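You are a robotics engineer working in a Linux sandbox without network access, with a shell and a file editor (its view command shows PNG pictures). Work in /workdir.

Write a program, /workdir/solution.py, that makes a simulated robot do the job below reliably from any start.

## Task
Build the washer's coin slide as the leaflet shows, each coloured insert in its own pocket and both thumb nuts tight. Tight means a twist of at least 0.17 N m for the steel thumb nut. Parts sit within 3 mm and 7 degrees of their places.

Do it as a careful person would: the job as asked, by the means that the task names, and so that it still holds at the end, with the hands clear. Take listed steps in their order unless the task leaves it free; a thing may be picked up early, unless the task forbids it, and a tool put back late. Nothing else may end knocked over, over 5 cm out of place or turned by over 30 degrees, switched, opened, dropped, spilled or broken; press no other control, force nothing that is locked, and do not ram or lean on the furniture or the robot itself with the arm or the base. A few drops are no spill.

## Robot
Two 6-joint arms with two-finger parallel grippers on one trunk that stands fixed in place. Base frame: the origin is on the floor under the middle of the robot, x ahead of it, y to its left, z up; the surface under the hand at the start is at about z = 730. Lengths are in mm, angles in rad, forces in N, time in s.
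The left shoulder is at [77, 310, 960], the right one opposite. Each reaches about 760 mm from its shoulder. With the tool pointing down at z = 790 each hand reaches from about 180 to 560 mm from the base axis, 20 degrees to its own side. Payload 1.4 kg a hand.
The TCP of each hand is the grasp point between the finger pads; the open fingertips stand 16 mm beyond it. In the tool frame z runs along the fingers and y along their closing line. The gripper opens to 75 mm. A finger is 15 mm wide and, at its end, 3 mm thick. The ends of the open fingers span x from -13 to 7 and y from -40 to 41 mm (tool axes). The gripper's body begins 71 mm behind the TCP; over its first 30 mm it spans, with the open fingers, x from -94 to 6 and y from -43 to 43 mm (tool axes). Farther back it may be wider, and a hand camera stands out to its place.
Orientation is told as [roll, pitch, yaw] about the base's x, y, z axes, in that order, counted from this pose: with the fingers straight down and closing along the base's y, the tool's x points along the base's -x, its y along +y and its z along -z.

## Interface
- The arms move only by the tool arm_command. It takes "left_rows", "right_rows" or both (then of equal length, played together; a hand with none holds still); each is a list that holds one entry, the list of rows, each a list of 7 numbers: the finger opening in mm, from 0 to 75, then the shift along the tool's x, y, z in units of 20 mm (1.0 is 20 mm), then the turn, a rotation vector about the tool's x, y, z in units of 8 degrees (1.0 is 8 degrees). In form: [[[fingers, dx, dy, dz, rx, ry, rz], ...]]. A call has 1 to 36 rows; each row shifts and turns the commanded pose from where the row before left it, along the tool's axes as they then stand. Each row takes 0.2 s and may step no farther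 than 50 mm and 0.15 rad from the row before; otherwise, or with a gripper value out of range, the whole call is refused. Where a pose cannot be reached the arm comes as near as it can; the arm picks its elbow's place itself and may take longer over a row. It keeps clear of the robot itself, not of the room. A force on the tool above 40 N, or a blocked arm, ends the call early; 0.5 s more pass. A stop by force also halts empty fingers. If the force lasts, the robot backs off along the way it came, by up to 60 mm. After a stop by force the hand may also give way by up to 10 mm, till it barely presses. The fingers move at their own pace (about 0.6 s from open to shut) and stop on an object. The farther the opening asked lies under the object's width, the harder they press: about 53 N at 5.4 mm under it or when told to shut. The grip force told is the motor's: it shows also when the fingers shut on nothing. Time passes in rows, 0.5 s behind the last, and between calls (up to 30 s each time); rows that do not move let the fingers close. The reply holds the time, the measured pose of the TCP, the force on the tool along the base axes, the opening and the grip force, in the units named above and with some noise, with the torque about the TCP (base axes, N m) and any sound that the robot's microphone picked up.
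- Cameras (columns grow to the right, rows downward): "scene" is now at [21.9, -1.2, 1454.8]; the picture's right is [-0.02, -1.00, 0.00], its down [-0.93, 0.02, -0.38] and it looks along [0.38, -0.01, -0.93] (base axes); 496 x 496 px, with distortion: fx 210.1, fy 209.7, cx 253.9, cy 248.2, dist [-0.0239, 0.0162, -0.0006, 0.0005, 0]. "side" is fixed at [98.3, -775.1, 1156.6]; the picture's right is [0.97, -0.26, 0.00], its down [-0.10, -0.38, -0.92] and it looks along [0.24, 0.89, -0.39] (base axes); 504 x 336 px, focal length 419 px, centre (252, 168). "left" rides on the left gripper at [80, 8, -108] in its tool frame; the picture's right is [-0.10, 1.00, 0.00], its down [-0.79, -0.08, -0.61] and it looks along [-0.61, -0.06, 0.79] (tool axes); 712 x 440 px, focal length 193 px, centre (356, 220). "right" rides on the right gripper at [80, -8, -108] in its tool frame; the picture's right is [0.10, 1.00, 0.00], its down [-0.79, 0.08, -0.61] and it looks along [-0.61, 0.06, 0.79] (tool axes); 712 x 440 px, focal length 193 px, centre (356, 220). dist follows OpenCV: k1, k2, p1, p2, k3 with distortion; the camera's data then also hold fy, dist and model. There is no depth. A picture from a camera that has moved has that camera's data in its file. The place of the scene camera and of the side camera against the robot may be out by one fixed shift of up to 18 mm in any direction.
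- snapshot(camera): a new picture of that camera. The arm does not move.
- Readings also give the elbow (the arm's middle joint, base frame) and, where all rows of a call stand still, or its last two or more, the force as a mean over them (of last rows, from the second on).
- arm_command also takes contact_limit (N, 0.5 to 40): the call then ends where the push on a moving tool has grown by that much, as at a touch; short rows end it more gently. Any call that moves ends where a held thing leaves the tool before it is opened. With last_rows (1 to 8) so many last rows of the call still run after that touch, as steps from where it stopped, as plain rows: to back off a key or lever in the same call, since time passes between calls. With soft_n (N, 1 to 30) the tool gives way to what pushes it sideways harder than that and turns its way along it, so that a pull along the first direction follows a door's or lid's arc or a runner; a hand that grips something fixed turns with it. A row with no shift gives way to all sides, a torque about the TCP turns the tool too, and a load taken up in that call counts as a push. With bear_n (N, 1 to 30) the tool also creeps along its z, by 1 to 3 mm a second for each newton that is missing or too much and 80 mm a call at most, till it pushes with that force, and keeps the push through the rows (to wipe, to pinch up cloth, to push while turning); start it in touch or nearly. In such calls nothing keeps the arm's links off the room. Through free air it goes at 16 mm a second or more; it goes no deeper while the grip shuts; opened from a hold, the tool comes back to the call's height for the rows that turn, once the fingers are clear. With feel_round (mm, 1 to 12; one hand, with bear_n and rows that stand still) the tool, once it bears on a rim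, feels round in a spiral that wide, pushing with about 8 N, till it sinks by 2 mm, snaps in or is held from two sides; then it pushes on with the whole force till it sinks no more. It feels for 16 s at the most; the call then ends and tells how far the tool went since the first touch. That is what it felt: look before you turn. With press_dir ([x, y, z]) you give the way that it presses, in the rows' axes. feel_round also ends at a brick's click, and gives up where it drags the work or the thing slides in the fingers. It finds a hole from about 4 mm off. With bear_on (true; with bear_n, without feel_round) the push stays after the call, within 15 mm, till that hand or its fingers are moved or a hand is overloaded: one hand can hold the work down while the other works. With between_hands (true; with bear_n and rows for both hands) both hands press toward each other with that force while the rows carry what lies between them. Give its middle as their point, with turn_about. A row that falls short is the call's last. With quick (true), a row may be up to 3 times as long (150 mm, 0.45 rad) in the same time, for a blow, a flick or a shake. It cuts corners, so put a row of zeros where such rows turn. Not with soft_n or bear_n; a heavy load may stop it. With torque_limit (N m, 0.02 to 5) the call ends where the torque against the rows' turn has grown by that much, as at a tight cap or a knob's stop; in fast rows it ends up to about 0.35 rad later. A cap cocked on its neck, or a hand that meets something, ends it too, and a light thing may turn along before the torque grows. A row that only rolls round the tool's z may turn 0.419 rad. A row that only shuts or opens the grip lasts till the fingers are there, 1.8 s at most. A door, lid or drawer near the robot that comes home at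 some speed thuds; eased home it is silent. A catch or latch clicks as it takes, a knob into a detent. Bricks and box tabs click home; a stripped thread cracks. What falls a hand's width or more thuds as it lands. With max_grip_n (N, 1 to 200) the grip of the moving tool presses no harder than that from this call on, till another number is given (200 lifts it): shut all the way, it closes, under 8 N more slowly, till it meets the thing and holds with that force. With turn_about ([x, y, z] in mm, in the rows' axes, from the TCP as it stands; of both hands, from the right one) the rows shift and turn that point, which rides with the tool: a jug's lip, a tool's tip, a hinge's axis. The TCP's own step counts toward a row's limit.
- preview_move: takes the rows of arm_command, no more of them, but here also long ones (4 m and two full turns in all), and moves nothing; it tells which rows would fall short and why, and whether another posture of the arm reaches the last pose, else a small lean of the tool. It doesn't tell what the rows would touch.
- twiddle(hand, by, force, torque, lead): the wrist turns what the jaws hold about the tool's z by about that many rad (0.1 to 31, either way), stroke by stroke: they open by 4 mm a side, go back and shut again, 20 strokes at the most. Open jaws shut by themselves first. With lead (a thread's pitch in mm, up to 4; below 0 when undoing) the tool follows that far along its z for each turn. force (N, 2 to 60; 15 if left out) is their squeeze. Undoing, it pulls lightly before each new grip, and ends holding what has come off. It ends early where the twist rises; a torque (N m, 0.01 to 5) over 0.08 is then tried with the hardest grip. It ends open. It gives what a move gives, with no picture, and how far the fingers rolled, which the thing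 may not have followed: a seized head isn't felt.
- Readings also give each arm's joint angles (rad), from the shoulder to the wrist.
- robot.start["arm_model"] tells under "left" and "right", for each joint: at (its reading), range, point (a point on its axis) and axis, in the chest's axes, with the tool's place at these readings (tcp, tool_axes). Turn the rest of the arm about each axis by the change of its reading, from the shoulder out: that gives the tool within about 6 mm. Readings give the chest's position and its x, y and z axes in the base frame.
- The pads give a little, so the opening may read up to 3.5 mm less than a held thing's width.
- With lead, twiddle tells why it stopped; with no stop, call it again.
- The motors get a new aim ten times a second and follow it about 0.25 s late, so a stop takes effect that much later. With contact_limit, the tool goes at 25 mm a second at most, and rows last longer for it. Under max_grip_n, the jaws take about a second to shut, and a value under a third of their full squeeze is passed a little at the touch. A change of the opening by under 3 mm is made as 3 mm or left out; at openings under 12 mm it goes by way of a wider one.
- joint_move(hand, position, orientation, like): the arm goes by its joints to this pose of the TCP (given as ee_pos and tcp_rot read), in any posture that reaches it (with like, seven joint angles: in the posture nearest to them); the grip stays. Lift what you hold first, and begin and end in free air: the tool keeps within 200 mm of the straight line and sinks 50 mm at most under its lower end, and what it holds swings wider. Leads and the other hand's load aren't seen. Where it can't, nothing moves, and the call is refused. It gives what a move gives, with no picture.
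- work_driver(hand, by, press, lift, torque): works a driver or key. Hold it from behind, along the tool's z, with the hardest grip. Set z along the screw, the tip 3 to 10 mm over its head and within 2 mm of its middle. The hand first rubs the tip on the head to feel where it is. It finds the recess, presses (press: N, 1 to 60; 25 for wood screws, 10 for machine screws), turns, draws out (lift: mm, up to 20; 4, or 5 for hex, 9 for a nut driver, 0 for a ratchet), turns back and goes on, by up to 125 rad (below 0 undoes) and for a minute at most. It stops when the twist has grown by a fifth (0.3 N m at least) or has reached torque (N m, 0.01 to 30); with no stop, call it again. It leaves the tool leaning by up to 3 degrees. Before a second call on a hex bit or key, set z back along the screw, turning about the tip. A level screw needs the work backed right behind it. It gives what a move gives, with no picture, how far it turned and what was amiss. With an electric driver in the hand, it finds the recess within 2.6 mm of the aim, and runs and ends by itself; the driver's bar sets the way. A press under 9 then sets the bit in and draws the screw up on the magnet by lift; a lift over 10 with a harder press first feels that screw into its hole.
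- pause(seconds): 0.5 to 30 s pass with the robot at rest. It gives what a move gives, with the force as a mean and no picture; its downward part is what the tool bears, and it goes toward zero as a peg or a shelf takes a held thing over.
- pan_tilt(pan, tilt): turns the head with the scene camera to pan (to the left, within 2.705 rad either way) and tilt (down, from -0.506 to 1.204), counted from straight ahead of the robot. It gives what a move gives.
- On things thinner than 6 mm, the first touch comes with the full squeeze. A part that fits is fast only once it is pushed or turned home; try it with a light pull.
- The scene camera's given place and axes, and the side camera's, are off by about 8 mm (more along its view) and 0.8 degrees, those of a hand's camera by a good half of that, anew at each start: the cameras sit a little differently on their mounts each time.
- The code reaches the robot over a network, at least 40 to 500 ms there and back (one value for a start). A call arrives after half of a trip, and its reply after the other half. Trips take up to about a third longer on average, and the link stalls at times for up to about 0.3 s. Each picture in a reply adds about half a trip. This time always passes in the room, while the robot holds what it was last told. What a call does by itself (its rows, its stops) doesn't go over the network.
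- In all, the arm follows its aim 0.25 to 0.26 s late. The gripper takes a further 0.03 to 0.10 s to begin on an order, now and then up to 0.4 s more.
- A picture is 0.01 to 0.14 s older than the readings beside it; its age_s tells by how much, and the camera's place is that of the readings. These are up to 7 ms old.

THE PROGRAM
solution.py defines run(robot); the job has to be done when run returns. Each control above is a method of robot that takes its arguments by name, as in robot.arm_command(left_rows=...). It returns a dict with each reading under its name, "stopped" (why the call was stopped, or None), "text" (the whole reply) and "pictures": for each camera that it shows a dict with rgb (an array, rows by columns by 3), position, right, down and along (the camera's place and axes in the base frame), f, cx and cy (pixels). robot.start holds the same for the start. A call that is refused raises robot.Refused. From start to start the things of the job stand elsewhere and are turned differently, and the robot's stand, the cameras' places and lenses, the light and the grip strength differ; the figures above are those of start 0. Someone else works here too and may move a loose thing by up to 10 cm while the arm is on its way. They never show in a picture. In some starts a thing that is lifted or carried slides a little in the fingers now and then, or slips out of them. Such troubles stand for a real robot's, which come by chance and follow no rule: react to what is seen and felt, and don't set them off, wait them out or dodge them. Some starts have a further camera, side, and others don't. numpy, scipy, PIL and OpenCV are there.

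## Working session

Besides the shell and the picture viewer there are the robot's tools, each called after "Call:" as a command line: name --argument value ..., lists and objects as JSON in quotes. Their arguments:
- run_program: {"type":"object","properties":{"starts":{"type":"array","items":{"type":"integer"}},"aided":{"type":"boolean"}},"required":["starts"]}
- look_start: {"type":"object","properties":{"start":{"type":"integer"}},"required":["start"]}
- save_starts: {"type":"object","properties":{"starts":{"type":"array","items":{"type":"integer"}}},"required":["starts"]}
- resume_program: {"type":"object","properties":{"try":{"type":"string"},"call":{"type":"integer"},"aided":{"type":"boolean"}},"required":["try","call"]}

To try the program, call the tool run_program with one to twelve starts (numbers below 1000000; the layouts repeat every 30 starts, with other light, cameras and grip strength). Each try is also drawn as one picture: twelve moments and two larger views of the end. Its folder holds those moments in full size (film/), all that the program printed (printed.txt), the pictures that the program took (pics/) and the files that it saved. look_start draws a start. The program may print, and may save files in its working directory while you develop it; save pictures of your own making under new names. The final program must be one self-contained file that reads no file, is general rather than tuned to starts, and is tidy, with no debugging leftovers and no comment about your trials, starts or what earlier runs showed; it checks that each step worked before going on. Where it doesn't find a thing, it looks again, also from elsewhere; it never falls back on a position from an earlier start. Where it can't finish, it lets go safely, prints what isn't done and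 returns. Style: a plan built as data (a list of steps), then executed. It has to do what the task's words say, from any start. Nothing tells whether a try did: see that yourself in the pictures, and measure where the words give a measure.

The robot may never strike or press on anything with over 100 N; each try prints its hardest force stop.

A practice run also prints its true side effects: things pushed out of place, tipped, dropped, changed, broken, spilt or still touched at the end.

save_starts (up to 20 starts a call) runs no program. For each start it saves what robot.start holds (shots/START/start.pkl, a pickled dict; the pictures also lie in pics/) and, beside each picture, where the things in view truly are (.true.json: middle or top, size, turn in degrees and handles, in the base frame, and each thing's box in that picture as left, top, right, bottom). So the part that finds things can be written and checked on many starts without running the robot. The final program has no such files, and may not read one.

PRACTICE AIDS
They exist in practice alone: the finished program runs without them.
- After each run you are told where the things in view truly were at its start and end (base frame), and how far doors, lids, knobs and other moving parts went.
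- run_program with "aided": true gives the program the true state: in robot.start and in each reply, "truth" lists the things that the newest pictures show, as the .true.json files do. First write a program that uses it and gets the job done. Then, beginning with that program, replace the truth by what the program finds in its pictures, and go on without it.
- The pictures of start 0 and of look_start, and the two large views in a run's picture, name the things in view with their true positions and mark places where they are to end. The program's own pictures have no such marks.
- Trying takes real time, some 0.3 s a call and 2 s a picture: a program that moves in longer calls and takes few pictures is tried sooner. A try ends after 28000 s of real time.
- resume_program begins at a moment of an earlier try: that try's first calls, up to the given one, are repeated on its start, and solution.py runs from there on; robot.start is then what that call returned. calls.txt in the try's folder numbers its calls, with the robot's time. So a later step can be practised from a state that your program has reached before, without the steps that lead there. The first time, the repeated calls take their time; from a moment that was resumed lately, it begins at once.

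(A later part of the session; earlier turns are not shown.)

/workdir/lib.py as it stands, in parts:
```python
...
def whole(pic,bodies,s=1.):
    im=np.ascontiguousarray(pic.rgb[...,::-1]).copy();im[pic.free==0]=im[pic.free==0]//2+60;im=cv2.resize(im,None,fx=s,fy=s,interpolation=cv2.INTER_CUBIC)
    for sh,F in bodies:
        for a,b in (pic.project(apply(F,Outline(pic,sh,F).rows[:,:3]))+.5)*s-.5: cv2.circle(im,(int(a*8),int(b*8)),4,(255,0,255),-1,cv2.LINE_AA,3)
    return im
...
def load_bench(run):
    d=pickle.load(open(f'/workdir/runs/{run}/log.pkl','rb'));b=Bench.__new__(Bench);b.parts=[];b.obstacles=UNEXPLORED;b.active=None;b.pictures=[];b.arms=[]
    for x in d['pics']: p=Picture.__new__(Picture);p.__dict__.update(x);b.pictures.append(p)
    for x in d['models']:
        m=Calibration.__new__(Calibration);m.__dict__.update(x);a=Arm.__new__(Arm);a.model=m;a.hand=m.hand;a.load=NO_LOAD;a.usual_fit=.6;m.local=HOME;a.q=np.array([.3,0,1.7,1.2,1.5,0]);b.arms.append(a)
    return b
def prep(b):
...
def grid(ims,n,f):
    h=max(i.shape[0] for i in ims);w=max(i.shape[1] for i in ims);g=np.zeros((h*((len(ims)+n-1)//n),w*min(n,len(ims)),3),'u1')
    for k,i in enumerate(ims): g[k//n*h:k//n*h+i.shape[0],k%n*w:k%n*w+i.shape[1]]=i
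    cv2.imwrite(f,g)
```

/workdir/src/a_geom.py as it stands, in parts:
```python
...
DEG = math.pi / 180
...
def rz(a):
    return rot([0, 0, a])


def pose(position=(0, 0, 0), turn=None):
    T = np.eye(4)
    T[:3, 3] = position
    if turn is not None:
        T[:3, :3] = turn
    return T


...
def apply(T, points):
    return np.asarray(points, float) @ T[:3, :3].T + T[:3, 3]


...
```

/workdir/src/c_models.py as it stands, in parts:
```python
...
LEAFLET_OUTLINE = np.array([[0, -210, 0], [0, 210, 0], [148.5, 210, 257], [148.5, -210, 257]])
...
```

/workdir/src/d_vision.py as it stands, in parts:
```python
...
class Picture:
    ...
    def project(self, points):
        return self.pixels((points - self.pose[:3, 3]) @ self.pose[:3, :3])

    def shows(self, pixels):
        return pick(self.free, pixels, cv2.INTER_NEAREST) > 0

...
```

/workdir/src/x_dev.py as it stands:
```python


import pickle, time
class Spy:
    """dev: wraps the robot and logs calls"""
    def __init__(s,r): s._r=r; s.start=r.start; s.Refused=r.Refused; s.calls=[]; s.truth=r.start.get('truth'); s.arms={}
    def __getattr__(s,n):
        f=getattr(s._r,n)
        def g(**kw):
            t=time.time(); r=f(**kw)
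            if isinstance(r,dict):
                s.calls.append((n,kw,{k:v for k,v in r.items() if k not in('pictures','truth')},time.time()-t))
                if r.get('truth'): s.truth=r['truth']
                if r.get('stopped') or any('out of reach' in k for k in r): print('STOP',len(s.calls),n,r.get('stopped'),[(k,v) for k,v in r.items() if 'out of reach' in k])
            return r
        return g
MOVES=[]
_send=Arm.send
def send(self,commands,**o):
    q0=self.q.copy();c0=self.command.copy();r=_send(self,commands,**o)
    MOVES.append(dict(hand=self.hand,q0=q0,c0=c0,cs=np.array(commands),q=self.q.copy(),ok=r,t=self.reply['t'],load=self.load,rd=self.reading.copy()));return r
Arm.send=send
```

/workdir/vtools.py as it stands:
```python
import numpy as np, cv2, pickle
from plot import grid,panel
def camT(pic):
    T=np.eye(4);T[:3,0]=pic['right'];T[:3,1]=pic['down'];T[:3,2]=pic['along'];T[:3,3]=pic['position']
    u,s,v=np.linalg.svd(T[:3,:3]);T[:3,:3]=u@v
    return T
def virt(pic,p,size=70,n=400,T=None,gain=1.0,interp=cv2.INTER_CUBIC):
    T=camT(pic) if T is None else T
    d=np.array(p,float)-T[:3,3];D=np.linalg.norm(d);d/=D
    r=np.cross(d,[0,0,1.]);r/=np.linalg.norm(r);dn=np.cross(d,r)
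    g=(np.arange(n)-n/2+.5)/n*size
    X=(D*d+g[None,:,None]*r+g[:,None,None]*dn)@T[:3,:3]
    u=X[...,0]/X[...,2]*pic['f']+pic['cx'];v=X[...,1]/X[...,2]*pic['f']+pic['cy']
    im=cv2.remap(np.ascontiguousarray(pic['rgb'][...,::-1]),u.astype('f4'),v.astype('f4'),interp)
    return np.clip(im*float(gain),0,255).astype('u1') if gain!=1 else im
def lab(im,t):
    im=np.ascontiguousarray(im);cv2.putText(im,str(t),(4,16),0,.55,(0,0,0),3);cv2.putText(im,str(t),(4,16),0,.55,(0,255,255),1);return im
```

```bash
cd /workdir && cat lib.py exp_survey.py t27.py t28.py mk.sh
```

```text
import glob,pickle,json,time,sys,os
for f in sorted(glob.glob('/workdir/src/[a-w]_*.py')): exec(compile(open(f).read(),f,'exec'))
from vtools import lab,grid,panel
np.set_printoptions(precision=2,suppress=True,linewidth=200)
def truth0(s): return json.load(open(glob.glob(f'/workdir/shots/{s}/pics/*scene*.true.json')[0]))['things']
def true_fixture(th):
    p=[t for t in th if t['name']=='price plate'][0];R=rz((p['yaw']+90)*DEG)
    return pose(np.r_[p['centre'][:2],740]-R@[*HOLDER,0],R)
def zoomed(pic,bodies,p,size,n=400,gain=1.,cols=((255,0,255),(0,255,0),(255,255,0),(0,0,255))):
    T=pic.pose;d=np.array(p,float)-T[:3,3];D=np.linalg.norm(d);d/=D;r=unit(np.cross(d,[0,0,1.]));dn=np.cross(d,r)
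    g=(np.arange(n)-n/2+.5)/n*size;X=T[:3,3]+D*d+g[None,:,None]*r+g[:,None,None]*dn
    im=np.ascontiguousarray(np.clip(pick(pic.rgb,pic.project(X),cv2.INTER_CUBIC)[...,::-1]*gain,0,255).astype('u1'))
    for k,(s,F) in enumerate(bodies):
        Y=apply(F,Outline(pic,s,F,[b for j,b in enumerate(bodies) if j!=k]).rows[:,:3])-T[:3,3]
        for a,b in np.c_[Y@r,Y@dn]/np.maximum(Y@d,1)[:,None]*D/size*n+n/2-.5:
            if 0<a<n and 0<b<n: cv2.circle(im,(int(a*8),int(b*8)),8,cols[k%len(cols)],-1,cv2.LINE_AA,3)
    return im
def whole(pic,bodies,s=1.):
    im=np.ascontiguousarray(pic.rgb[...,::-1]).copy();im[pic.free==0]=im[pic.free==0]//2+60;im=cv2.resize(im,None,fx=s,fy=s,interpolation=cv2.INTER_CUBIC)
    for sh,F in bodies:
        for a,b in (pic.project(apply(F,Outline(pic,sh,F).rows[:,:3]))+.5)*s-.5: cv2.circle(im,(int(a*8),int(b*8)),4,(255,0,255),-1,cv2.LINE_AA,3)
    return im
def load_pics(d):
    out={}
    for h,v in d['pics'].items():
        out[h]=[]
        for x in v: p=Picture.__new__(Picture);p.__dict__.update(x);p.thin_edges=None;out[h].append(p)
    return out
def load_bench(run):
    d=pickle.load(open(f'/workdir/runs/{run}/log.pkl','rb'));b=Bench.__new__(Bench);b.parts=[];b.obstacles=UNEXPLORED;b.active=None;b.pictures=[];b.arms=[]
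    for x in d['pics']: p=Picture.__new__(Picture);p.__dict__.update(x);b.pictures.append(p)
    for x in d['models']:
        m=Calibration.__new__(Calibration);m.__dict__.update(x);a=Arm.__new__(Arm);a.model=m;a.hand=m.hand;a.load=NO_LOAD;a.usual_fit=.6;m.local=HOME;a.q=np.array([.3,0,1.7,1.2,1.5,0]);b.arms.append(a)
    return b
def prep(b):
    for k,p in enumerate(b.pictures):
        p.wood=np.zeros(3);p.__dict__.pop('tints',None);p.number=getattr(p,'number',k)
    pts=spots(BOARD,12,0);pts=pts[~inside(pts,PLINTH,-10)]
    for a in b.arms:
        P=[p for p in b.pictures if p.hand==a.hand]
        if isinstance(a.model.sightings,list):
            old=a.model.sightings;a.model.sightings={p.number:x for p in P for x in old if x[0] is p.stance}
        w=np.median(np.vstack([p.tints(p.project(pts)[p.shows(p.project(pts))]) for p in P]),0)
        for p in P: p.wood=w
        a.wood=w
    return b
KINDS={'coin carrier':CARRIER,'guide roller':ROLLER,'return spring':SPRING,'ratchet bar':RATCHET,'yellow coin insert':YELLOW,'black blank insert':BLACK,'blue coin insert':BLUE,'green coin insert':GREEN,'chute cover':COVER,'price plate':PLATE}
def true_parts(s):
    th=truth0(s);B=true_fixture(th)
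    return [(KINDS[t['name']],apply(inv(B),t['centre']),t['yaw']*DEG-math.atan2(B[1,0],B[0,0]),t['tilt']) for t in th]
def grid(ims,n,f):
    h=max(i.shape[0] for i in ims);w=max(i.shape[1] for i in ims);g=np.zeros((h*((len(ims)+n-1)//n),w*min(n,len(ims)),3),'u1')
    for k,i in enumerate(ims): g[k//n*h:k//n*h+i.shape[0],k%n*w:k%n*w+i.shape[1]]=i
    cv2.imwrite(f,g)

def run(robot):
    robot=Spy(robot);t0=time.process_time()
    b=Bench(robot)
    try: b.explore();b.park(b.active)
    except Unfinished as e: print('UNFINISHED',e)
    for p in b.pictures: p.__dict__.pop('hues',None)
    out=dict(B=b.arms[0].model.board,pics=[p.__dict__ for p in b.pictures],models=[a.model.__dict__ for a in b.arms],moves=MOVES)
    pickle.dump(out,open('log.pkl','wb'))
    for h in SIDE: print(h,' '.join('%.2f'%p.fit for p in b.pictures if p.hand==h))
    print('cpu',round(time.process_time()-t0))
from lib import *
WANT=[COVER,CARRIER,SPRING,SPRING,BLUE,GREEN,YELLOW,YELLOW,PLATE]+[ROLLER]*4+[BLACK,BLACK,RATCHET,NUT,NUT]
def go(run,show=False):
    b=prep(load_bench(run));s=int(run.split('start')[1]);t=time.time();del LOG[:]
    for a in b.arms:
        for p in b.pictures:
            if p.hand==a.hand: b.localise(a,p)
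    L=locate_leaflet(b.pictures);b.obstacles=[(LEAFLET,L)];t1=time.time()
    miss=b.discover(WANT,SCATTER,b.pictures);tp=true_parts(s);bad=[];ims=[];terr=b.terrain()
    for p in b.parts:
        tilt=round(math.acos(np.clip(p.T[2,2],-1,1))/DEG)
        if p.kind is NUT: bad.append(f'nut {p.middle().round()} t{tilt} f{p.fit:.2f}');flag=1
        else:
            e,c,yaw,tl=min(((np.linalg.norm(c-p.middle()),c,yaw,tl) for k,c,yaw,tl in tp if k is p.kind),key=lambda x:x[0])
            if p.kind is SPRING: tilt=abs(90-tilt)
            if p.kind is ROLLER: tilt=min(tilt,180-tilt)
            dy=abs(wrap(math.atan2(p.T[1,0],p.T[0,0])-yaw))/DEG if p.kind in(COVER,CARRIER) else 0
            flag=e>6 or abs(tilt-tl)>8 or p.fit<.3 or dy>5
            if flag: bad.append(f'{p.kind.name} e{e:.0f} t{tilt}/{tl} f{p.fit:.2f}')
        if flag:
            ims+=[lab(zoomed(q,[p.body()],p.middle(),p.kind.radius*2.2+14,150),f'{s} {p.kind.name[:8]}') for q in (best_pictures(b.pictures,p.middle(),b.terrain(p),3)*3)[:3]]
    wrong=[(l[3].fit,l[0].name) for l in LOG if not any(p.kind is l[0] and np.linalg.norm(p.middle()-l[3].middle())<p.kind.radius for p in b.parts)]
    print(s,'%.0f+%.0fs'%(t1-t,time.time()-t1),len(LOG),'leaf',L[:2,3].round(),round(math.atan2(L[1,0],L[0,0])/DEG),'MISS',[k.name for k in miss],'| '.join(bad),'| false %.2f %s'%max(wrong),flush=True)
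    pickle.dump(dict(L=L,parts=[(p.kind.name,p.T,p.fit,p.tint) for p in b.parts],poses=[p.pose for p in b.pictures]),open(f'runs/{run}/found.pkl','wb'))
    return ims
if __name__=='__main__':
    from multiprocessing import Pool
    cv2.setNumThreads(1)
    with Pool(2) as P: ims=sum(P.map(go,sys.argv[1:],1),[])
    grid(ims[:72],12,'v/a.png')
from lib import *
run=sys.argv[1];b=prep(load_bench(run));s=int(run.split('start')[1]);F=pickle.load(open(f'runs/{run}/found.pkl','rb'))
for p,T in zip(b.pictures,F['poses']): p.pose=T
b.obstacles=[(LEAFLET,F['L'])];K={k.name:k for k in list(KINDS.values())+[NUT]}
b.parts=[Part(K[n],T) for n,T,_,_ in F['parts'] if K[n] in(COVER,CARRIER)]
c=Clues(b.pictures,SCATTER,b.bodies(),b.terrain());ims=[];sh=c.points.shape[:2]
def show(x,t):
    im=cv2.cvtColor(cv2.resize(np.clip(255*x,0,255).astype('u1'),None,fx=3,fy=3,interpolation=0),cv2.COLOR_GRAY2BGR)
    for k,p,_,_ in true_parts(s): cv2.circle(im,(int((p[1]-SCATTER[2])*.75+1),int((p[0]-SCATTER[0])*.75+1)),12,(0,255,0),1)
    ims.append(lab(im,t))
show((c.weights*c.edges).sum(0).reshape(sh)*2,'edges')
for k in (ROLLER,NUT): show((c.weights*k.likeness(c.tints)).sum(0).reshape(sh),k.name)
show(c.weights.sum(0).reshape(sh),'w')
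for k in (3,13):
    p=b.pictures[k];im=whole(p,[],.81);cv2.polylines(im,[(p.project(apply(F['L'],np.linspace(LEAFLET_OUTLINE,np.roll(LEAFLET_OUTLINE,-1,0),5).swapaxes(0,1).reshape(-1,3)))*.81).astype('i4')],True,(255,0,255),1)
    im[...,2]=np.maximum(im[...,2],cv2.resize(np.clip(loose_edges(p,b.bodies())*900,0,255).astype('u1'),im.shape[1::-1]));ims.append(im[:315])
grid(ims,3,'v/a.png')
#!/bin/bash
cd /workdir; cat src/[a-w]_*.py src/x_dev.py "$@" > solution.py; python -m py_compile solution.py
```

View /workdir/start0/pics/000_side.png

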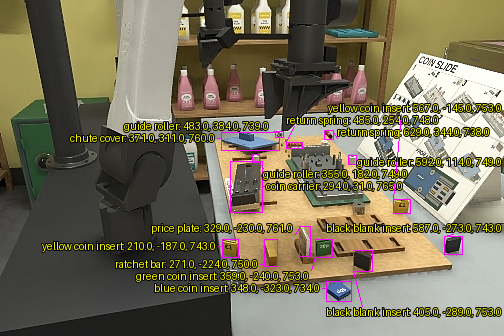

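```bash
cd /workdir && ./mk.sh exp_survey.py && cat rect_leaf.py | head -30; du -sh runs; df -h /workdir | tail -1; cat vtools.py | head -30
```

```text
import cv2,json,numpy as np,sys
def rect(name,u0,u1,v0,v1,s=4):
    f=f'runs/004_start0/pics/{name}'
    im=cv2.imread(f+'.png');c=json.load(open(f+'.json'))
    o=np.array([660,217,730.]);U=np.array([-0.1,-0.995,0]);V=np.array([0.497,-0.05,0.866])
    uu,vv=np.meshgrid(np.arange(u0,u1,1/s),np.arange(v1,v0,-1/s))
    P=o+uu[...,None]*U+vv[...,None]*V-np.array(c['position'])
    z=P@c['along'];x=P@c['right']/z*c['f']+c['cx'];y=P@c['down']/z*c['f']+c['cy']
    return cv2.remap(im,x.astype('f4'),y.astype('f4'),cv2.INTER_CUBIC)
a=rect('017_right',0,400,70,310,4.5)
cv2.imwrite('v/a.png',a)
a=rect('027_left',-20,260,130,320,6)
cv2.imwrite('v/b.png',a)
a=rect('025_left',-20,260,60,220,6)
cv2.imwrite('v/c.png',a)
1.1G	runs
/dev/vda        252G  2.7G   79G   4% /
import numpy as np, cv2, pickle
from plot import grid,panel
def camT(pic):
    T=np.eye(4);T[:3,0]=pic['right'];T[:3,1]=pic['down'];T[:3,2]=pic['along'];T[:3,3]=pic['position']
    u,s,v=np.linalg.svd(T[:3,:3]);T[:3,:3]=u@v
    return T
def virt(pic,p,size=70,n=400,T=None,gain=1.0,interp=cv2.INTER_CUBIC):
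    T=camT(pic) if T is None else T
    d=np.array(p,float)-T[:3,3];D=np.linalg.norm(d);d/=D
    r=np.cross(d,[0,0,1.]);r/=np.linalg.norm(r);dn=np.cross(d,r)
    g=(np.arange(n)-n/2+.5)/n*size
    X=(D*d+g[None,:,None]*r+g[:,None,None]*dn)@T[:3,:3]
    u=X[...,0]/X[...,2]*pic['f']+pic['cx'];v=X[...,1]/X[...,2]*pic['f']+pic['cy']
    im=cv2.remap(np.ascontiguousarray(pic['rgb'][...,::-1]),u.astype('f4'),v.astype('f4'),interp)
    return np.clip(im*float(gain),0,255).astype('u1') if gain!=1 else im
def lab(im,t):
    im=np.ascontiguousarray(im);cv2.putText(im,str(t),(4,16),0,.55,(0,0,0),3);cv2.putText(im,str(t),(4,16),0,.55,(0,255,255),1);return im
```

Call:
run_program --starts '[0,2,4,6,7,9,10,11,12,13,14,15]'

```text
start 0: the program ran to its end; ended at 149 s after 55 calls; force stops 0; side effects: none; picture: runs/017_start0/film.png
truly, at the start (base frame, mm): coin carrier middle [294.0, 31.0, 765.0], turned -107.0 degrees; guide roller middle [592.0, 114.0, 749.0], turned 54.0 degrees; guide roller middle [355.0, 182.0, 749.0], turned -12.0 degrees; guide roller middle [570.0, 237.0, 749.0], turned 55.0 degrees; guide roller middle [483.0, 384.0, 739.0], turned 0.0 degrees; return spring middle [485.0, 254.0, 748.0], turned -21.0 degrees; return spring middle [629.0, 344.0, 738.0], turned 82.0 degrees; ratchet bar middle [271.0, -224.0, 750.0], turned -96.0 degrees; yellow coin insert middle [210.0, -187.0, 743.0], turned -35.0 degrees; black blank insert middle [587.0, -273.0, 743.0], turned -174.0 degrees; blue coin insert middle [348.0, -323.0, 734.0], turned 21.0 degrees; green coin insert middle [359.0, -240.0, 753.0], turned -178.0 degrees; black blank insert middle [405.0, -289.0, 753.0], turned 127.0 degrees; yellow coin insert middle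 [567.0, -145.0, 753.0], turned -13.0 degrees; chute cover middle [371.0, 311.0, 760.0], turned -67.0 degrees; price plate middle [329.0, -230.0, 761.0], turned -96.0 degrees
truly, at the end (base frame, mm): coin carrier middle [294.0, 31.0, 765.0], turned -107.0 degrees; guide roller middle [592.0, 114.0, 749.0], turned 54.0 degrees; guide roller middle [355.0, 182.0, 749.0], turned -12.0 degrees; guide roller middle [570.0, 237.0, 749.0], turned 55.0 degrees; guide roller middle [483.0, 384.0, 739.0], turned 0.0 degrees; return spring middle [485.0, 254.0, 748.0], turned -21.0 degrees; return spring middle [629.0, 344.0, 738.0], turned 82.0 degrees; ratchet bar middle [271.0, -224.0, 750.0], turned -96.0 degrees; yellow coin insert middle [210.0, -187.0, 743.0], turned -35.0 degrees; black blank insert middle [587.0, -273.0, 743.0], turned -174.0 degrees; blue coin insert middle [348.0, -323.0, 734.0], turned 21.0 degrees; green coin insert middle [359.0, -240.0, 753.0], turned -178.0 degrees; black blank insert middle [405.0, -289.0, 753.0], turned 127.0 degrees; yellow coin insert middle [567.0, -145.0, 753.0], turned -13.0 degrees; chute cover middle [371.0, 311.0, 760.0], turned -67.0 degrees; price plate middle [329.0, -230.0, 761.0], turned -96.0 degrees
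left 0.67 0.77 0.70 0.65 0.69 0.71 0.62 0.63 0.64 0.70 0.61 0.63
right 0.69 0.68 0.66 0.70 0.70 0.66 0.69 0.69 0.69 0.66 0.74 0.68
cpu 16

start 2: the program ran to its end; ended at 130 s after 55 calls; force stops 0; side effects: none; picture: runs/017_start2/film.png
truly, at the start (base frame, mm): coin carrier middle [293.0, -71.0, 765.0], turned 84.0 degrees; guide roller middle [565.0, 207.0, 749.0], turned -70.0 degrees; guide roller middle [470.0, 143.0, 749.0], turned -52.0 degrees; guide roller middle [542.0, 253.0, 749.0], turned 51.0 degrees; guide roller middle [502.0, 276.0, 749.0], turned -141.0 degrees; return spring middle [415.0, 270.0, 748.0], turned 81.0 degrees; return spring middle [502.0, 203.0, 748.0], turned 26.0 degrees; ratchet bar middle [476.0, -275.0, 750.0], turned -14.0 degrees; yellow coin insert middle [542.0, -292.0, 753.0], turned 65.0 degrees; black blank insert middle [561.0, -50.0, 753.0], turned -169.0 degrees; blue coin insert middle [229.0, -291.0, 753.0], turned -166.0 degrees; green coin insert middle [546.0, -198.0, 753.0], turned 15.0 degrees; black blank insert middle [247.0, -334.0, 753.0], turned -85.0 degrees; yellow coin insert middle [363.0, -340.0, 753.0], turned -132.0 degrees; chute cover middle [302.0, 164.0, 761.0], turned 108.0 degrees; price plate middle [335.0, -308.0, 761.0], turned -90.0 degrees
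truly, at the end (base frame, mm): coin carrier middle [293.0, -71.0, 765.0], turned 84.0 degrees; guide roller middle [565.0, 207.0, 749.0], turned -70.0 degrees; guide roller middle [470.0, 143.0, 749.0], turned -52.0 degrees; guide roller middle [542.0, 253.0, 749.0], turned 51.0 degrees; guide roller middle [502.0, 276.0, 749.0], turned -141.0 degrees; return spring middle [415.0, 270.0, 748.0], turned 81.0 degrees; return spring middle [502.0, 203.0, 748.0], turned 26.0 degrees; ratchet bar middle [476.0, -275.0, 750.0], turned -14.0 degrees; yellow coin insert middle [542.0, -292.0, 753.0], turned 65.0 degrees; black blank insert middle [561.0, -50.0, 753.0], turned -169.0 degrees; blue coin insert middle [229.0, -291.0, 753.0], turned -166.0 degrees; green coin insert middle [546.0, -198.0, 753.0], turned 15.0 degrees; black blank insert middle [247.0, -334.0, 753.0], turned -85.0 degrees; yellow coin insert middle [363.0, -340.0, 753.0], turned -132.0 degrees; chute cover middle [302.0, 164.0, 761.0], turned 108.0 degrees; price plate middle [335.0, -308.0, 761.0], turned -90.0 degrees
left 0.68 0.76 0.67 0.68 0.64 0.66 0.63 0.71 0.62 0.64 0.60 0.65
right 0.71 0.69 0.68 0.65 0.72 0.65 0.71 0.64 0.77 0.74 0.60 0.66
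cpu 17

start 4: the program ran to its end; ended at 125 s after 55 calls; force stops 0; side effects: none; picture: runs/017_start4/film.png
truly, at the start (base frame, mm): coin carrier middle [405.0, 32.0, 765.0], turned -88.0 degrees; guide roller middle [666.0, 55.0, 749.0], turned 51.0 degrees; guide roller middle [465.0, 51.0, 749.0], turned -79.0 degrees; guide roller middle [556.0, 355.0, 749.0], turned -146.0 degrees; guide roller middle [496.0, 254.0, 749.0], turned 82.0 degrees; return spring middle [643.0, 272.0, 748.0], turned 117.0 degrees; return spring middle [671.0, 343.0, 745.0], turned -3.0 degrees; ratchet bar middle [329.0, 81.0, 750.0], turned -25.0 degrees; yellow coin insert middle [356.0, -227.0, 753.0], turned 52.0 degrees; black blank insert middle [460.0, 81.0, 753.0], turned 7.0 degrees; blue coin insert middle [336.0, -181.0, 753.0], turned 135.0 degrees; green coin insert middle [495.0, -275.0, 753.0], turned 56.0 degrees; black blank insert middle [668.0, -312.0, 734.0], turned 1.0 degrees; yellow coin insert middle [418.0, -230.0, 753.0], turned 61.0 degrees; chute cover middle [407.0, 362.0, 754.0], turned 67.0 degrees; price plate middle [445.0, -227.0, 761.0], turned -88.0 degrees
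truly, at the end (base frame, mm): coin carrier middle [405.0, 32.0, 765.0], turned -88.0 degrees; guide roller middle [666.0, 55.0, 749.0], turned 51.0 degrees; guide roller middle [465.0, 51.0, 749.0], turned -79.0 degrees; guide roller middle [556.0, 355.0, 749.0], turned -146.0 degrees; guide roller middle [496.0, 254.0, 749.0], turned 82.0 degrees; return spring middle [643.0, 272.0, 748.0], turned 117.0 degrees; return spring middle [671.0, 343.0, 745.0], turned -3.0 degrees; ratchet bar middle [329.0, 81.0, 750.0], turned -25.0 degrees; yellow coin insert middle [356.0, -227.0, 753.0], turned 52.0 degrees; black blank insert middle [460.0, 81.0, 753.0], turned 7.0 degrees; blue coin insert middle [336.0, -181.0, 753.0], turned 135.0 degrees; green coin insert middle [495.0, -275.0, 753.0], turned 56.0 degrees; black blank insert middle [668.0, -312.0, 734.0], turned 1.0 degrees; yellow coin insert middle [418.0, -230.0, 753.0], turned 61.0 degrees; chute cover middle [407.0, 362.0, 754.0], turned 67.0 degrees; price plate middle [445.0, -227.0, 761.0], turned -88.0 degrees
left 0.57 0.64 0.66 0.64 0.62 0.55 0.55 0.53 0.55 0.59 0.47 0.66
right 0.69 0.74 0.81 0.70 0.68 0.75 0.66 0.70 0.71 0.77 0.68 0.66
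cpu 15

start 6: the program ran to its end; ended at 154 s after 56 calls; force stops 0; side effects: none; picture: runs/017_start6/film.png
truly, at the start (base frame, mm): coin carrier middle [402.0, -22.0, 765.0], turned -86.0 degrees; guide roller middle [639.0, 238.0, 749.0], turned -180.0 degrees; guide roller middle [667.0, -53.0, 749.0], turned -178.0 degrees; guide roller middle [465.0, 300.0, 749.0], turned 95.0 degrees; guide roller middle [620.0, 318.0, 749.0], turned 49.0 degrees; return spring middle [646.0, 153.0, 748.0], turned -77.0 degrees; return spring middle [577.0, 209.0, 748.0], turned 64.0 degrees; ratchet bar middle [469.0, -122.0, 750.0], turned 115.0 degrees; yellow coin insert middle [421.0, -228.0, 753.0], turned 9.0 degrees; black blank insert middle [537.0, -226.0, 753.0], turned -165.0 degrees; blue coin insert middle [651.0, -274.0, 753.0], turned 37.0 degrees; green coin insert middle [331.0, -228.0, 743.0], turned 121.0 degrees; black blank insert middle [490.0, -299.0, 753.0], turned -22.0 degrees; yellow coin insert middle [662.0, -140.0, 753.0], turned 4.0 degrees; chute cover middle [381.0, 174.0, 761.0], turned 43.0 degrees; price plate middle [454.0, -279.0, 761.0], turned -86.0 degrees
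truly, at the end (base frame, mm): coin carrier middle [402.0, -22.0, 765.0], turned -86.0 degrees; guide roller middle [639.0, 238.0, 749.0], turned -180.0 degrees; guide roller middle [667.0, -53.0, 749.0], turned -178.0 degrees; guide roller middle [465.0, 300.0, 749.0], turned 95.0 degrees; guide roller middle [620.0, 318.0, 749.0], turned 49.0 degrees; return spring middle [646.0, 153.0, 748.0], turned -77.0 degrees; return spring middle [577.0, 209.0, 748.0], turned 64.0 degrees; ratchet bar middle [469.0, -122.0, 750.0], turned 115.0 degrees; yellow coin insert middle [421.0, -228.0, 753.0], turned 9.0 degrees; black blank insert middle [537.0, -226.0, 753.0], turned -165.0 degrees; blue coin insert middle [651.0, -274.0, 753.0], turned 37.0 degrees; green coin insert middle [331.0, -228.0, 743.0], turned 121.0 degrees; black blank insert middle [490.0, -299.0, 753.0], turned -22.0 degrees; yellow coin insert middle [662.0, -140.0, 753.0], turned 4.0 degrees; chute cover middle [381.0, 174.0, 761.0], turned 43.0 degrees; price plate middle [454.0, -279.0, 761.0], turned -86.0 degrees
left 0.65 0.70 0.62 0.59 0.60 0.59 0.67 0.57 0.57 0.55 0.63 0.58
right 0.64 0.68 0.72 0.69 0.62 0.73 0.64 0.58 0.62 0.64 0.68 0.62
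cpu 16

start 7: the program ran to its end; ended at 128 s after 55 calls; force stops 0; side effects: none; picture: runs/017_start7/film.png
truly, at the start (base frame, mm): coin carrier middle [309.0, 18.0, 765.0], turned -93.0 degrees; guide roller middle [339.0, 367.0, 739.0], turned 171.0 degrees; guide roller middle [604.0, 247.0, 739.0], turned -88.0 degrees; guide roller middle [528.0, 212.0, 749.0], turned -116.0 degrees; guide roller middle [503.0, 324.0, 749.0], turned -158.0 degrees; return spring middle [475.0, 257.0, 748.0], turned -75.0 degrees; return spring middle [534.0, 254.0, 748.0], turned -16.0 degrees; ratchet bar middle [200.0, -233.0, 736.0], turned -77.0 degrees; yellow coin insert middle [550.0, -223.0, 753.0], turned 74.0 degrees; black blank insert middle [476.0, -309.0, 753.0], turned -59.0 degrees; blue coin insert middle [531.0, -259.0, 753.0], turned -174.0 degrees; green coin insert middle [295.0, -185.0, 753.0], turned -76.0 degrees; black blank insert middle [553.0, -292.0, 753.0], turned -177.0 degrees; yellow coin insert middle [309.0, -301.0, 753.0], turned 165.0 degrees; chute cover middle [298.0, 257.0, 761.0], turned -19.0 degrees; price plate middle [328.0, -243.0, 761.0], turned -93.0 degrees
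truly, at the end (base frame, mm): coin carrier middle [309.0, 18.0, 765.0], turned -93.0 degrees; guide roller middle [339.0, 367.0, 739.0], turned 171.0 degrees; guide roller middle [604.0, 247.0, 739.0], turned -88.0 degrees; guide roller middle [528.0, 212.0, 749.0], turned -116.0 degrees; guide roller middle [503.0, 324.0, 749.0], turned -158.0 degrees; return spring middle [475.0, 257.0, 748.0], turned -75.0 degrees; return spring middle [534.0, 254.0, 748.0], turned -16.0 degrees; ratchet bar middle [200.0, -233.0, 736.0], turned -77.0 degrees; yellow coin insert middle [550.0, -223.0, 753.0], turned 74.0 degrees; black blank insert middle [476.0, -309.0, 753.0], turned -59.0 degrees; blue coin insert middle [531.0, -259.0, 753.0], turned -174.0 degrees; green coin insert middle [295.0, -185.0, 753.0], turned -76.0 degrees; black blank insert middle [553.0, -292.0, 753.0], turned -177.0 degrees; yellow coin insert middle [309.0, -301.0, 753.0], turned 165.0 degrees; chute cover middle [298.0, 257.0, 761.0], turned -19.0 degrees; price plate middle [328.0, -243.0, 761.0], turned -93.0 degrees
left 0.73 0.70 0.62 0.68 0.66 0.64 0.58 0.58 0.63 0.69 0.64 0.66
right 0.78 0.71 0.65 0.70 0.76 0.74 0.66 0.70 0.79 0.70 0.71 0.70
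cpu 17

start 9: the program ran to its end; ended at 135 s after 55 calls; force stops 0; side effects: none; picture: runs/017_start9/film.png
truly, at the start (base frame, mm): coin carrier middle [264.0, -45.0, 765.0], turned -88.0 degrees; guide roller middle [507.0, 154.0, 749.0], turned 19.0 degrees; guide roller middle [406.0, 131.0, 749.0], turned 59.0 degrees; guide roller middle [547.0, 193.0, 739.0], turned -97.0 degrees; guide roller middle [212.0, 105.0, 749.0], turned 82.0 degrees; return spring middle [501.0, 268.0, 748.0], turned 44.0 degrees; return spring middle [324.0, 112.0, 748.0], turned -70.0 degrees; ratchet bar middle [211.0, -113.0, 750.0], turned -93.0 degrees; yellow coin insert middle [204.0, -357.0, 753.0], turned -179.0 degrees; black blank insert middle [203.0, 33.0, 753.0], turned -90.0 degrees; blue coin insert middle [179.0, -221.0, 743.0], turned 69.0 degrees; green coin insert middle [291.0, -201.0, 753.0], turned -3.0 degrees; black blank insert middle [503.0, -262.0, 753.0], turned 67.0 degrees; yellow coin insert middle [453.0, -342.0, 753.0], turned -31.0 degrees; chute cover middle [263.0, 250.0, 758.0], turned 3.0 degrees; price plate middle [305.0, -303.0, 761.0], turned -88.0 degrees
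truly, at the end (base frame, mm): coin carrier middle [264.0, -45.0, 765.0], turned -88.0 degrees; guide roller middle [507.0, 154.0, 749.0], turned 19.0 degrees; guide roller middle [406.0, 131.0, 749.0], turned 59.0 degrees; guide roller middle [547.0, 193.0, 739.0], turned -97.0 degrees; guide roller middle [212.0, 105.0, 749.0], turned 82.0 degrees; return spring middle [501.0, 268.0, 748.0], turned 44.0 degrees; return spring middle [324.0, 112.0, 748.0], turned -70.0 degrees; ratchet bar middle [211.0, -113.0, 750.0], turned -93.0 degrees; yellow coin insert middle [204.0, -357.0, 753.0], turned -179.0 degrees; black blank insert middle [203.0, 33.0, 753.0], turned -90.0 degrees; blue coin insert middle [179.0, -221.0, 743.0], turned 69.0 degrees; green coin insert middle [291.0, -201.0, 753.0], turned -3.0 degrees; black blank insert middle [503.0, -262.0, 753.0], turned 67.0 degrees; yellow coin insert middle [453.0, -342.0, 753.0], turned -31.0 degrees; chute cover middle [263.0, 250.0, 758.0], turned 3.0 degrees; price plate middle [305.0, -303.0, 761.0], turned -88.0 degrees
left 0.69 0.52 0.52 0.55 0.50 0.49 0.54 0.39 0.54 0.48 0.53 0.58
right 0.62 0.64 0.62 0.61 0.60 0.59 0.59 0.61 0.58 0.52 0.61 0.62
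cpu 16

start 10: the program ran to its end; ended at 127 s after 55 calls; force stops 0; side effects: none; picture: runs/017_start10/film.png
truly, at the start (base frame, mm): coin carrier middle [384.0, 70.0, 765.0], turned -91.0 degrees; guide roller middle [448.0, 141.0, 749.0], turned 145.0 degrees; guide roller middle [543.0, 329.0, 749.0], turned -114.0 degrees; guide roller middle [631.0, 229.0, 749.0], turned -79.0 degrees; guide roller middle [645.0, 143.0, 749.0], turned -71.0 degrees; return spring middle [464.0, 383.0, 748.0], turned 1.0 degrees; return spring middle [621.0, 444.0, 738.0], turned -23.0 degrees; ratchet bar middle [341.0, -89.0, 750.0], turned 129.0 degrees; yellow coin insert middle [584.0, -232.0, 753.0], turned -132.0 degrees; black blank insert middle [321.0, 50.0, 753.0], turned 31.0 degrees; blue coin insert middle [449.0, -286.0, 734.0], turned 21.0 degrees; green coin insert middle [638.0, -153.0, 753.0], turned 106.0 degrees; black blank insert middle [464.0, -140.0, 753.0], turned -158.0 degrees; yellow coin insert middle [328.0, -278.0, 734.0], turned -24.0 degrees; chute cover middle [392.0, 291.0, 761.0], turned -91.0 degrees; price plate middle [414.0, -191.0, 761.0], turned -91.0 degrees
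truly, at the end (base frame, mm): coin carrier middle [384.0, 70.0, 765.0], turned -91.0 degrees; guide roller middle [448.0, 141.0, 749.0], turned 145.0 degrees; guide roller middle [543.0, 329.0, 749.0], turned -114.0 degrees; guide roller middle [631.0, 229.0, 749.0], turned -79.0 degrees; guide roller middle [645.0, 143.0, 749.0], turned -71.0 degrees; return spring middle [464.0, 383.0, 748.0], turned 1.0 degrees; return spring middle [621.0, 444.0, 738.0], turned -23.0 degrees; ratchet bar middle [341.0, -89.0, 750.0], turned 129.0 degrees; yellow coin insert middle [584.0, -232.0, 753.0], turned -132.0 degrees; black blank insert middle [321.0, 50.0, 753.0], turned 31.0 degrees; blue coin insert middle [449.0, -286.0, 734.0], turned 21.0 degrees; green coin insert middle [638.0, -153.0, 753.0], turned 106.0 degrees; black blank insert middle [464.0, -140.0, 753.0], turned -158.0 degrees; yellow coin insert middle [328.0, -278.0, 734.0], turned -24.0 degrees; chute cover middle [392.0, 291.0, 761.0], turned -91.0 degrees; price plate middle [414.0, -191.0, 761.0], turned -91.0 degrees
left 0.64 0.63 0.73 0.73 0.57 0.61 0.58 0.54 0.53 0.59 0.62 0.60
right 0.67 0.71 0.61 0.61 0.62 0.70 0.59 0.65 0.69 0.61 0.60 0.67
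cpu 15

start 11: the program ran to its end; ended at 126 s after 55 calls; force stops 0; side effects: none; picture: runs/017_start11/film.png
truly, at the start (base frame, mm): coin carrier middle [322.0, 30.0, 762.0], turned -91.0 degrees; guide roller middle [616.0, 212.0, 749.0], turned -135.0 degrees; guide roller middle [481.0, 408.0, 739.0], turned 6.0 degrees; guide roller middle [519.0, 331.0, 749.0], turned 28.0 degrees; guide roller middle [626.0, 390.0, 739.0], turned 30.0 degrees; return spring middle [418.0, 289.0, 748.0], turned 17.0 degrees; return spring middle [599.0, 322.0, 748.0], turned -61.0 degrees; ratchet bar middle [279.0, -249.0, 736.0], turned -106.0 degrees; yellow coin insert middle [616.0, -66.0, 753.0], turned 36.0 degrees; black blank insert middle [431.0, -85.0, 753.0], turned 74.0 degrees; blue coin insert middle [505.0, -305.0, 743.0], turned 90.0 degrees; green coin insert middle [438.0, -144.0, 753.0], turned -23.0 degrees; black blank insert middle [531.0, -296.0, 734.0], turned 170.0 degrees; yellow coin insert middle [435.0, -186.0, 753.0], turned 118.0 degrees; chute cover middle [346.0, 213.0, 761.0], turned -2.0 degrees; price plate middle [408.0, -215.0, 761.0], turned -88.0 degrees
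truly, at the end (base frame, mm): coin carrier middle [322.0, 30.0, 762.0], turned -91.0 degrees; guide roller middle [616.0, 212.0, 749.0], turned -135.0 degrees; guide roller middle [481.0, 408.0, 739.0], turned 6.0 degrees; guide roller middle [519.0, 331.0, 749.0], turned 28.0 degrees; guide roller middle [626.0, 390.0, 739.0], turned 30.0 degrees; return spring middle [418.0, 289.0, 748.0], turned 17.0 degrees; return spring middle [599.0, 322.0, 748.0], turned -61.0 degrees; ratchet bar middle [279.0, -249.0, 736.0], turned -106.0 degrees; yellow coin insert middle [616.0, -66.0, 753.0], turned 36.0 degrees; black blank insert middle [431.0, -85.0, 753.0], turned 74.0 degrees; blue coin insert middle [505.0, -305.0, 743.0], turned 90.0 degrees; green coin insert middle [438.0, -144.0, 753.0], turned -23.0 degrees; black blank insert middle [531.0, -296.0, 734.0], turned 170.0 degrees; yellow coin insert middle [435.0, -186.0, 753.0], turned 118.0 degrees; chute cover middle [346.0, 213.0, 761.0], turned -2.0 degrees; price plate middle [408.0, -215.0, 761.0], turned -88.0 degrees
left 0.56 0.55 0.61 0.68 0.65 0.63 0.64 0.57 0.54 0.53 0.57 0.59
right 0.62 0.63 0.60 0.56 0.63 0.51 0.61 0.67 0.58 0.59 0.49 0.66
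cpu 16

start 12: the program ran to its end; ended at 143 s after 55 calls; force stops 0; side effects: none; picture: runs/017_start12/film.png
truly, at the start (base frame, mm): coin carrier middle [238.0, 48.0, 765.0], turned -91.0 degrees; guide roller middle [499.0, 323.0, 749.0], turned 22.0 degrees; guide roller middle [328.0, 404.0, 739.0], turned -176.0 degrees; guide roller middle [483.0, 150.0, 749.0], turned 68.0 degrees; guide roller middle [509.0, 396.0, 739.0], turned -24.0 degrees; return spring middle [442.0, 368.0, 748.0], turned 34.0 degrees; return spring middle [361.0, 272.0, 748.0], turned 21.0 degrees; ratchet bar middle [248.0, -287.0, 748.0], turned -95.0 degrees; yellow coin insert middle [403.0, -301.0, 734.0], turned -7.0 degrees; black blank insert middle [407.0, 201.0, 753.0], turned -179.0 degrees; blue coin insert middle [229.0, -218.0, 753.0], turned -20.0 degrees; green coin insert middle [183.0, -263.0, 753.0], turned -148.0 degrees; black blank insert middle [498.0, 89.0, 753.0], turned 6.0 degrees; yellow coin insert middle [484.0, -135.0, 753.0], turned -167.0 degrees; chute cover middle [246.0, 268.0, 761.0], turned -91.0 degrees; price plate middle [267.0, -213.0, 761.0], turned -91.0 degrees
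truly, at the end (base frame, mm): coin carrier middle [238.0, 48.0, 765.0], turned -91.0 degrees; guide roller middle [499.0, 323.0, 749.0], turned 22.0 degrees; guide roller middle [328.0, 404.0, 739.0], turned -176.0 degrees; guide roller middle [483.0, 150.0, 749.0], turned 68.0 degrees; guide roller middle [509.0, 396.0, 739.0], turned -24.0 degrees; return spring middle [442.0, 368.0, 748.0], turned 34.0 degrees; return spring middle [361.0, 272.0, 748.0], turned 21.0 degrees; ratchet bar middle [248.0, -287.0, 748.0], turned -95.0 degrees; yellow coin insert middle [403.0, -301.0, 734.0], turned -7.0 degrees; black blank insert middle [407.0, 201.0, 753.0], turned -179.0 degrees; blue coin insert middle [229.0, -218.0, 753.0], turned -20.0 degrees; green coin insert middle [183.0, -263.0, 753.0], turned -148.0 degrees; black blank insert middle [498.0, 89.0, 753.0], turned 6.0 degrees; yellow coin insert middle [484.0, -135.0, 753.0], turned -167.0 degrees; chute cover middle [246.0, 268.0, 761.0], turned -91.0 degrees; price plate middle [267.0, -213.0, 761.0], turned -91.0 degrees
left 0.78 0.67 0.62 0.75 0.64 0.63 0.73 0.70 0.79 0.65 0.69 0.41
right 0.63 0.63 0.71 0.76 0.67 0.73 0.68 0.69 0.61 0.76 0.65 0.67
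cpu 15

start 13: the program ran to its end; ended at 127 s after 56 calls; force stops 0; side effects: none; picture: runs/017_start13/film.png
truly, at the start (base frame, mm): coin carrier middle [343.0, -182.0, 760.0], turned -98.0 degrees; guide roller middle [652.0, -33.0, 749.0], turned 1.0 degrees; guide roller middle [661.0, 284.0, 739.0], turned 176.0 degrees; guide roller middle [389.0, 258.0, 749.0], turned 116.0 degrees; guide roller middle [434.0, 103.0, 749.0], turned -6.0 degrees; return spring middle [350.0, 51.0, 748.0], turned 4.0 degrees; return spring middle [459.0, 147.0, 748.0], turned 157.0 degrees; ratchet bar middle [478.0, -372.0, 750.0], turned 54.0 degrees; yellow coin insert middle [448.0, -314.0, 753.0], turned -112.0 degrees; black blank insert middle [536.0, -276.0, 753.0], turned -144.0 degrees; blue coin insert middle [628.0, -208.0, 753.0], turned -101.0 degrees; green coin insert middle [664.0, -158.0, 753.0], turned -58.0 degrees; black blank insert middle [556.0, -380.0, 753.0], turned -152.0 degrees; yellow coin insert middle [419.0, -369.0, 753.0], turned 5.0 degrees; chute cover middle [525.0, 280.0, 755.0], turned 46.0 degrees; price plate middle [425.0, -309.0, 761.0], turned -94.0 degrees
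truly, at the end (base frame, mm): coin carrier middle [343.0, -182.0, 760.0], turned -98.0 degrees; guide roller middle [652.0, -33.0, 749.0], turned 1.0 degrees; guide roller middle [661.0, 284.0, 739.0], turned 176.0 degrees; guide roller middle [389.0, 258.0, 749.0], turned 116.0 degrees; guide roller middle [434.0, 103.0, 749.0], turned -6.0 degrees; return spring middle [350.0, 51.0, 748.0], turned 4.0 degrees; return spring middle [459.0, 147.0, 748.0], turned 157.0 degrees; ratchet bar middle [478.0, -372.0, 750.0], turned 54.0 degrees; yellow coin insert middle [448.0, -314.0, 753.0], turned -112.0 degrees; black blank insert middle [536.0, -276.0, 753.0], turned -144.0 degrees; blue coin insert middle [628.0, -208.0, 753.0], turned -101.0 degrees; green coin insert middle [664.0, -158.0, 753.0], turned -58.0 degrees; black blank insert middle [556.0, -380.0, 753.0], turned -152.0 degrees; yellow coin insert middle [419.0, -369.0, 753.0], turned 5.0 degrees; chute cover middle [525.0, 280.0, 755.0], turned 46.0 degrees; price plate middle [425.0, -309.0, 761.0], turned -94.0 degrees
left 0.64 0.68 0.67 0.63 0.65 0.74 0.66 0.66 0.62 0.67 0.68 0.61
right 0.71 0.67 0.72 0.62 0.66 0.64 0.61 0.63 0.58 0.63 0.62 0.70
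cpu 18

start 14: the program ran to its end; ended at 131 s after 55 calls; force stops 0; side effects: none; picture: runs/017_start14/film.png
truly, at the start (base frame, mm): coin carrier middle [373.0, 68.0, 765.0], turned -91.0 degrees; guide roller middle [369.0, 191.0, 749.0], turned -5.0 degrees; guide roller middle [287.0, 264.0, 739.0], turned 67.0 degrees; guide roller middle [629.0, 51.0, 749.0], turned -32.0 degrees; guide roller middle [585.0, 244.0, 749.0], turned -7.0 degrees; return spring middle [461.0, 349.0, 748.0], turned -110.0 degrees; return spring middle [523.0, 267.0, 748.0], turned 63.0 degrees; ratchet bar middle [338.0, -232.0, 750.0], turned 106.0 degrees; yellow coin insert middle [438.0, -224.0, 753.0], turned -32.0 degrees; black blank insert middle [430.0, -72.0, 753.0], turned 31.0 degrees; blue coin insert middle [391.0, -265.0, 743.0], turned 166.0 degrees; green coin insert middle [538.0, -246.0, 753.0], turned -73.0 degrees; black blank insert middle [626.0, 11.0, 753.0], turned -35.0 degrees; yellow coin insert middle [657.0, -207.0, 734.0], turned 78.0 degrees; chute cover middle [367.0, 319.0, 760.0], turned -92.0 degrees; price plate middle [403.0, -192.0, 761.0], turned -91.0 degrees
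truly, at the end (base frame, mm): coin carrier middle [373.0, 68.0, 765.0], turned -91.0 degrees; guide roller middle [369.0, 191.0, 749.0], turned -5.0 degrees; guide roller middle [287.0, 264.0, 739.0], turned 67.0 degrees; guide roller middle [629.0, 51.0, 749.0], turned -32.0 degrees; guide roller middle [585.0, 244.0, 749.0], turned -7.0 degrees; return spring middle [461.0, 349.0, 748.0], turned -110.0 degrees; return spring middle [523.0, 267.0, 748.0], turned 63.0 degrees; ratchet bar middle [338.0, -232.0, 750.0], turned 106.0 degrees; yellow coin insert middle [438.0, -224.0, 753.0], turned -32.0 degrees; black blank insert middle [430.0, -72.0, 753.0], turned 31.0 degrees; blue coin insert middle [391.0, -265.0, 743.0], turned 166.0 degrees; green coin insert middle [538.0, -246.0, 753.0], turned -73.0 degrees; black blank insert middle [626.0, 11.0, 753.0], turned -35.0 degrees; yellow coin insert middle [657.0, -207.0, 734.0], turned 78.0 degrees; chute cover middle [367.0, 319.0, 760.0], turned -92.0 degrees; price plate middle [403.0, -192.0, 761.0], turned -91.0 degrees
left 0.54 0.56 0.63 0.65 0.55 0.56 0.49 0.53 0.48 0.52 0.46 0.51
right 0.70 0.67 0.78 0.65 0.65 0.71 0.61 0.68 0.67 0.66 0.64 0.62
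cpu 16

start 15: the program ran to its end; ended at 138 s after 55 calls; force stops 0; side effects: none; picture: runs/017_start15/film.png
truly, at the start (base frame, mm): coin carrier middle [306.0, 87.0, 765.0], turned -96.0 degrees; guide roller middle [521.0, -104.0, 749.0], turned -93.0 degrees; guide roller middle [570.0, 251.0, 749.0], turned 168.0 degrees; guide roller middle [554.0, 187.0, 749.0], turned -144.0 degrees; guide roller middle [403.0, 380.0, 749.0], turned 168.0 degrees; return spring middle [465.0, 324.0, 748.0], turned 22.0 degrees; return spring middle [612.0, 350.0, 738.0], turned 52.0 degrees; ratchet bar middle [430.0, -249.0, 750.0], turned -36.0 degrees; yellow coin insert middle [244.0, -277.0, 734.0], turned 178.0 degrees; black blank insert middle [495.0, -247.0, 753.0], turned 158.0 degrees; blue coin insert middle [334.0, -253.0, 753.0], turned 122.0 degrees; green coin insert middle [554.0, -210.0, 753.0], turned -129.0 degrees; black blank insert middle [230.0, -72.0, 753.0], turned -21.0 degrees; yellow coin insert middle [340.0, -116.0, 753.0], turned -68.0 degrees; chute cover middle [315.0, 281.0, 761.0], turned -91.0 degrees; price plate middle [333.0, -200.0, 761.0], turned -91.0 degrees
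truly, at the end (base frame, mm): coin carrier middle [306.0, 87.0, 765.0], turned -96.0 degrees; guide roller middle [521.0, -104.0, 749.0], turned -93.0 degrees; guide roller middle [570.0, 251.0, 749.0], turned 168.0 degrees; guide roller middle [554.0, 187.0, 749.0], turned -144.0 degrees; guide roller middle [403.0, 380.0, 749.0], turned 168.0 degrees; return spring middle [465.0, 324.0, 748.0], turned 22.0 degrees; return spring middle [612.0, 350.0, 738.0], turned 52.0 degrees; ratchet bar middle [430.0, -249.0, 750.0], turned -36.0 degrees; yellow coin insert middle [244.0, -277.0, 734.0], turned 178.0 degrees; black blank insert middle [495.0, -247.0, 753.0], turned 158.0 degrees; blue coin insert middle [334.0, -253.0, 753.0], turned 122.0 degrees; green coin insert middle [554.0, -210.0, 753.0], turned -129.0 degrees; black blank insert middle [230.0, -72.0, 753.0], turned -21.0 degrees; yellow coin insert middle [340.0, -116.0, 753.0], turned -68.0 degrees; chute cover middle [315.0, 281.0, 761.0], turned -91.0 degrees; price plate middle [333.0, -200.0, 761.0], turned -91.0 degrees
left 0.65 0.65 0.58 0.51 0.51 0.53 0.61 0.57 0.51 0.49 0.56 0.38
right 0.66 0.72 0.54 0.65 0.60 0.58 0.58 0.60 0.61 0.60 0.57 0.56
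cpu 17
```

```bash
cd /workdir && cat > t29.py <<'E'
from lib import *
run=sys.argv[1];b=prep(load_bench(run))
# pictures that look most toward the leaflet
L=pose([167.5,-32,0],rz(2*DEG))
sc=[p.shows(p.project(apply(L,np.linspace(LEAFLET_OUTLINE,np.roll(LEAFLET_OUTLINE,-1,0),8).reshape(-1,3)))).mean() for p in b.pictures]
ims=[]
for k in np.argsort(sc)[::-1][:4]:
    p=b.pictures[k];im=whole(p,[],1.)
    cv2.polylines(im,[(p.project(apply(L,np.linspace(LEAFLET_OUTLINE,np.roll(LEAFLET_OUTLINE,-1,0),5).swapaxes(0,1).reshape(-1,3)))).astype('i4')],True,(255,0,255),1)
    ims.append(lab(im,k))
grid(ims,2,'v/a.png');print(np.sort(sc)[::-1].round(2))
E
python t29.py 017_start0
```

```text
[0.78 0.75 0.75 0.59 0.56 0.53 0.53 0.47 0.47 0.44 0.41 0.38 0.34 0.31 0.28 0.28 0.25 0.25 0.22 0.22 0.19 0.12 0.09 0.09]
```

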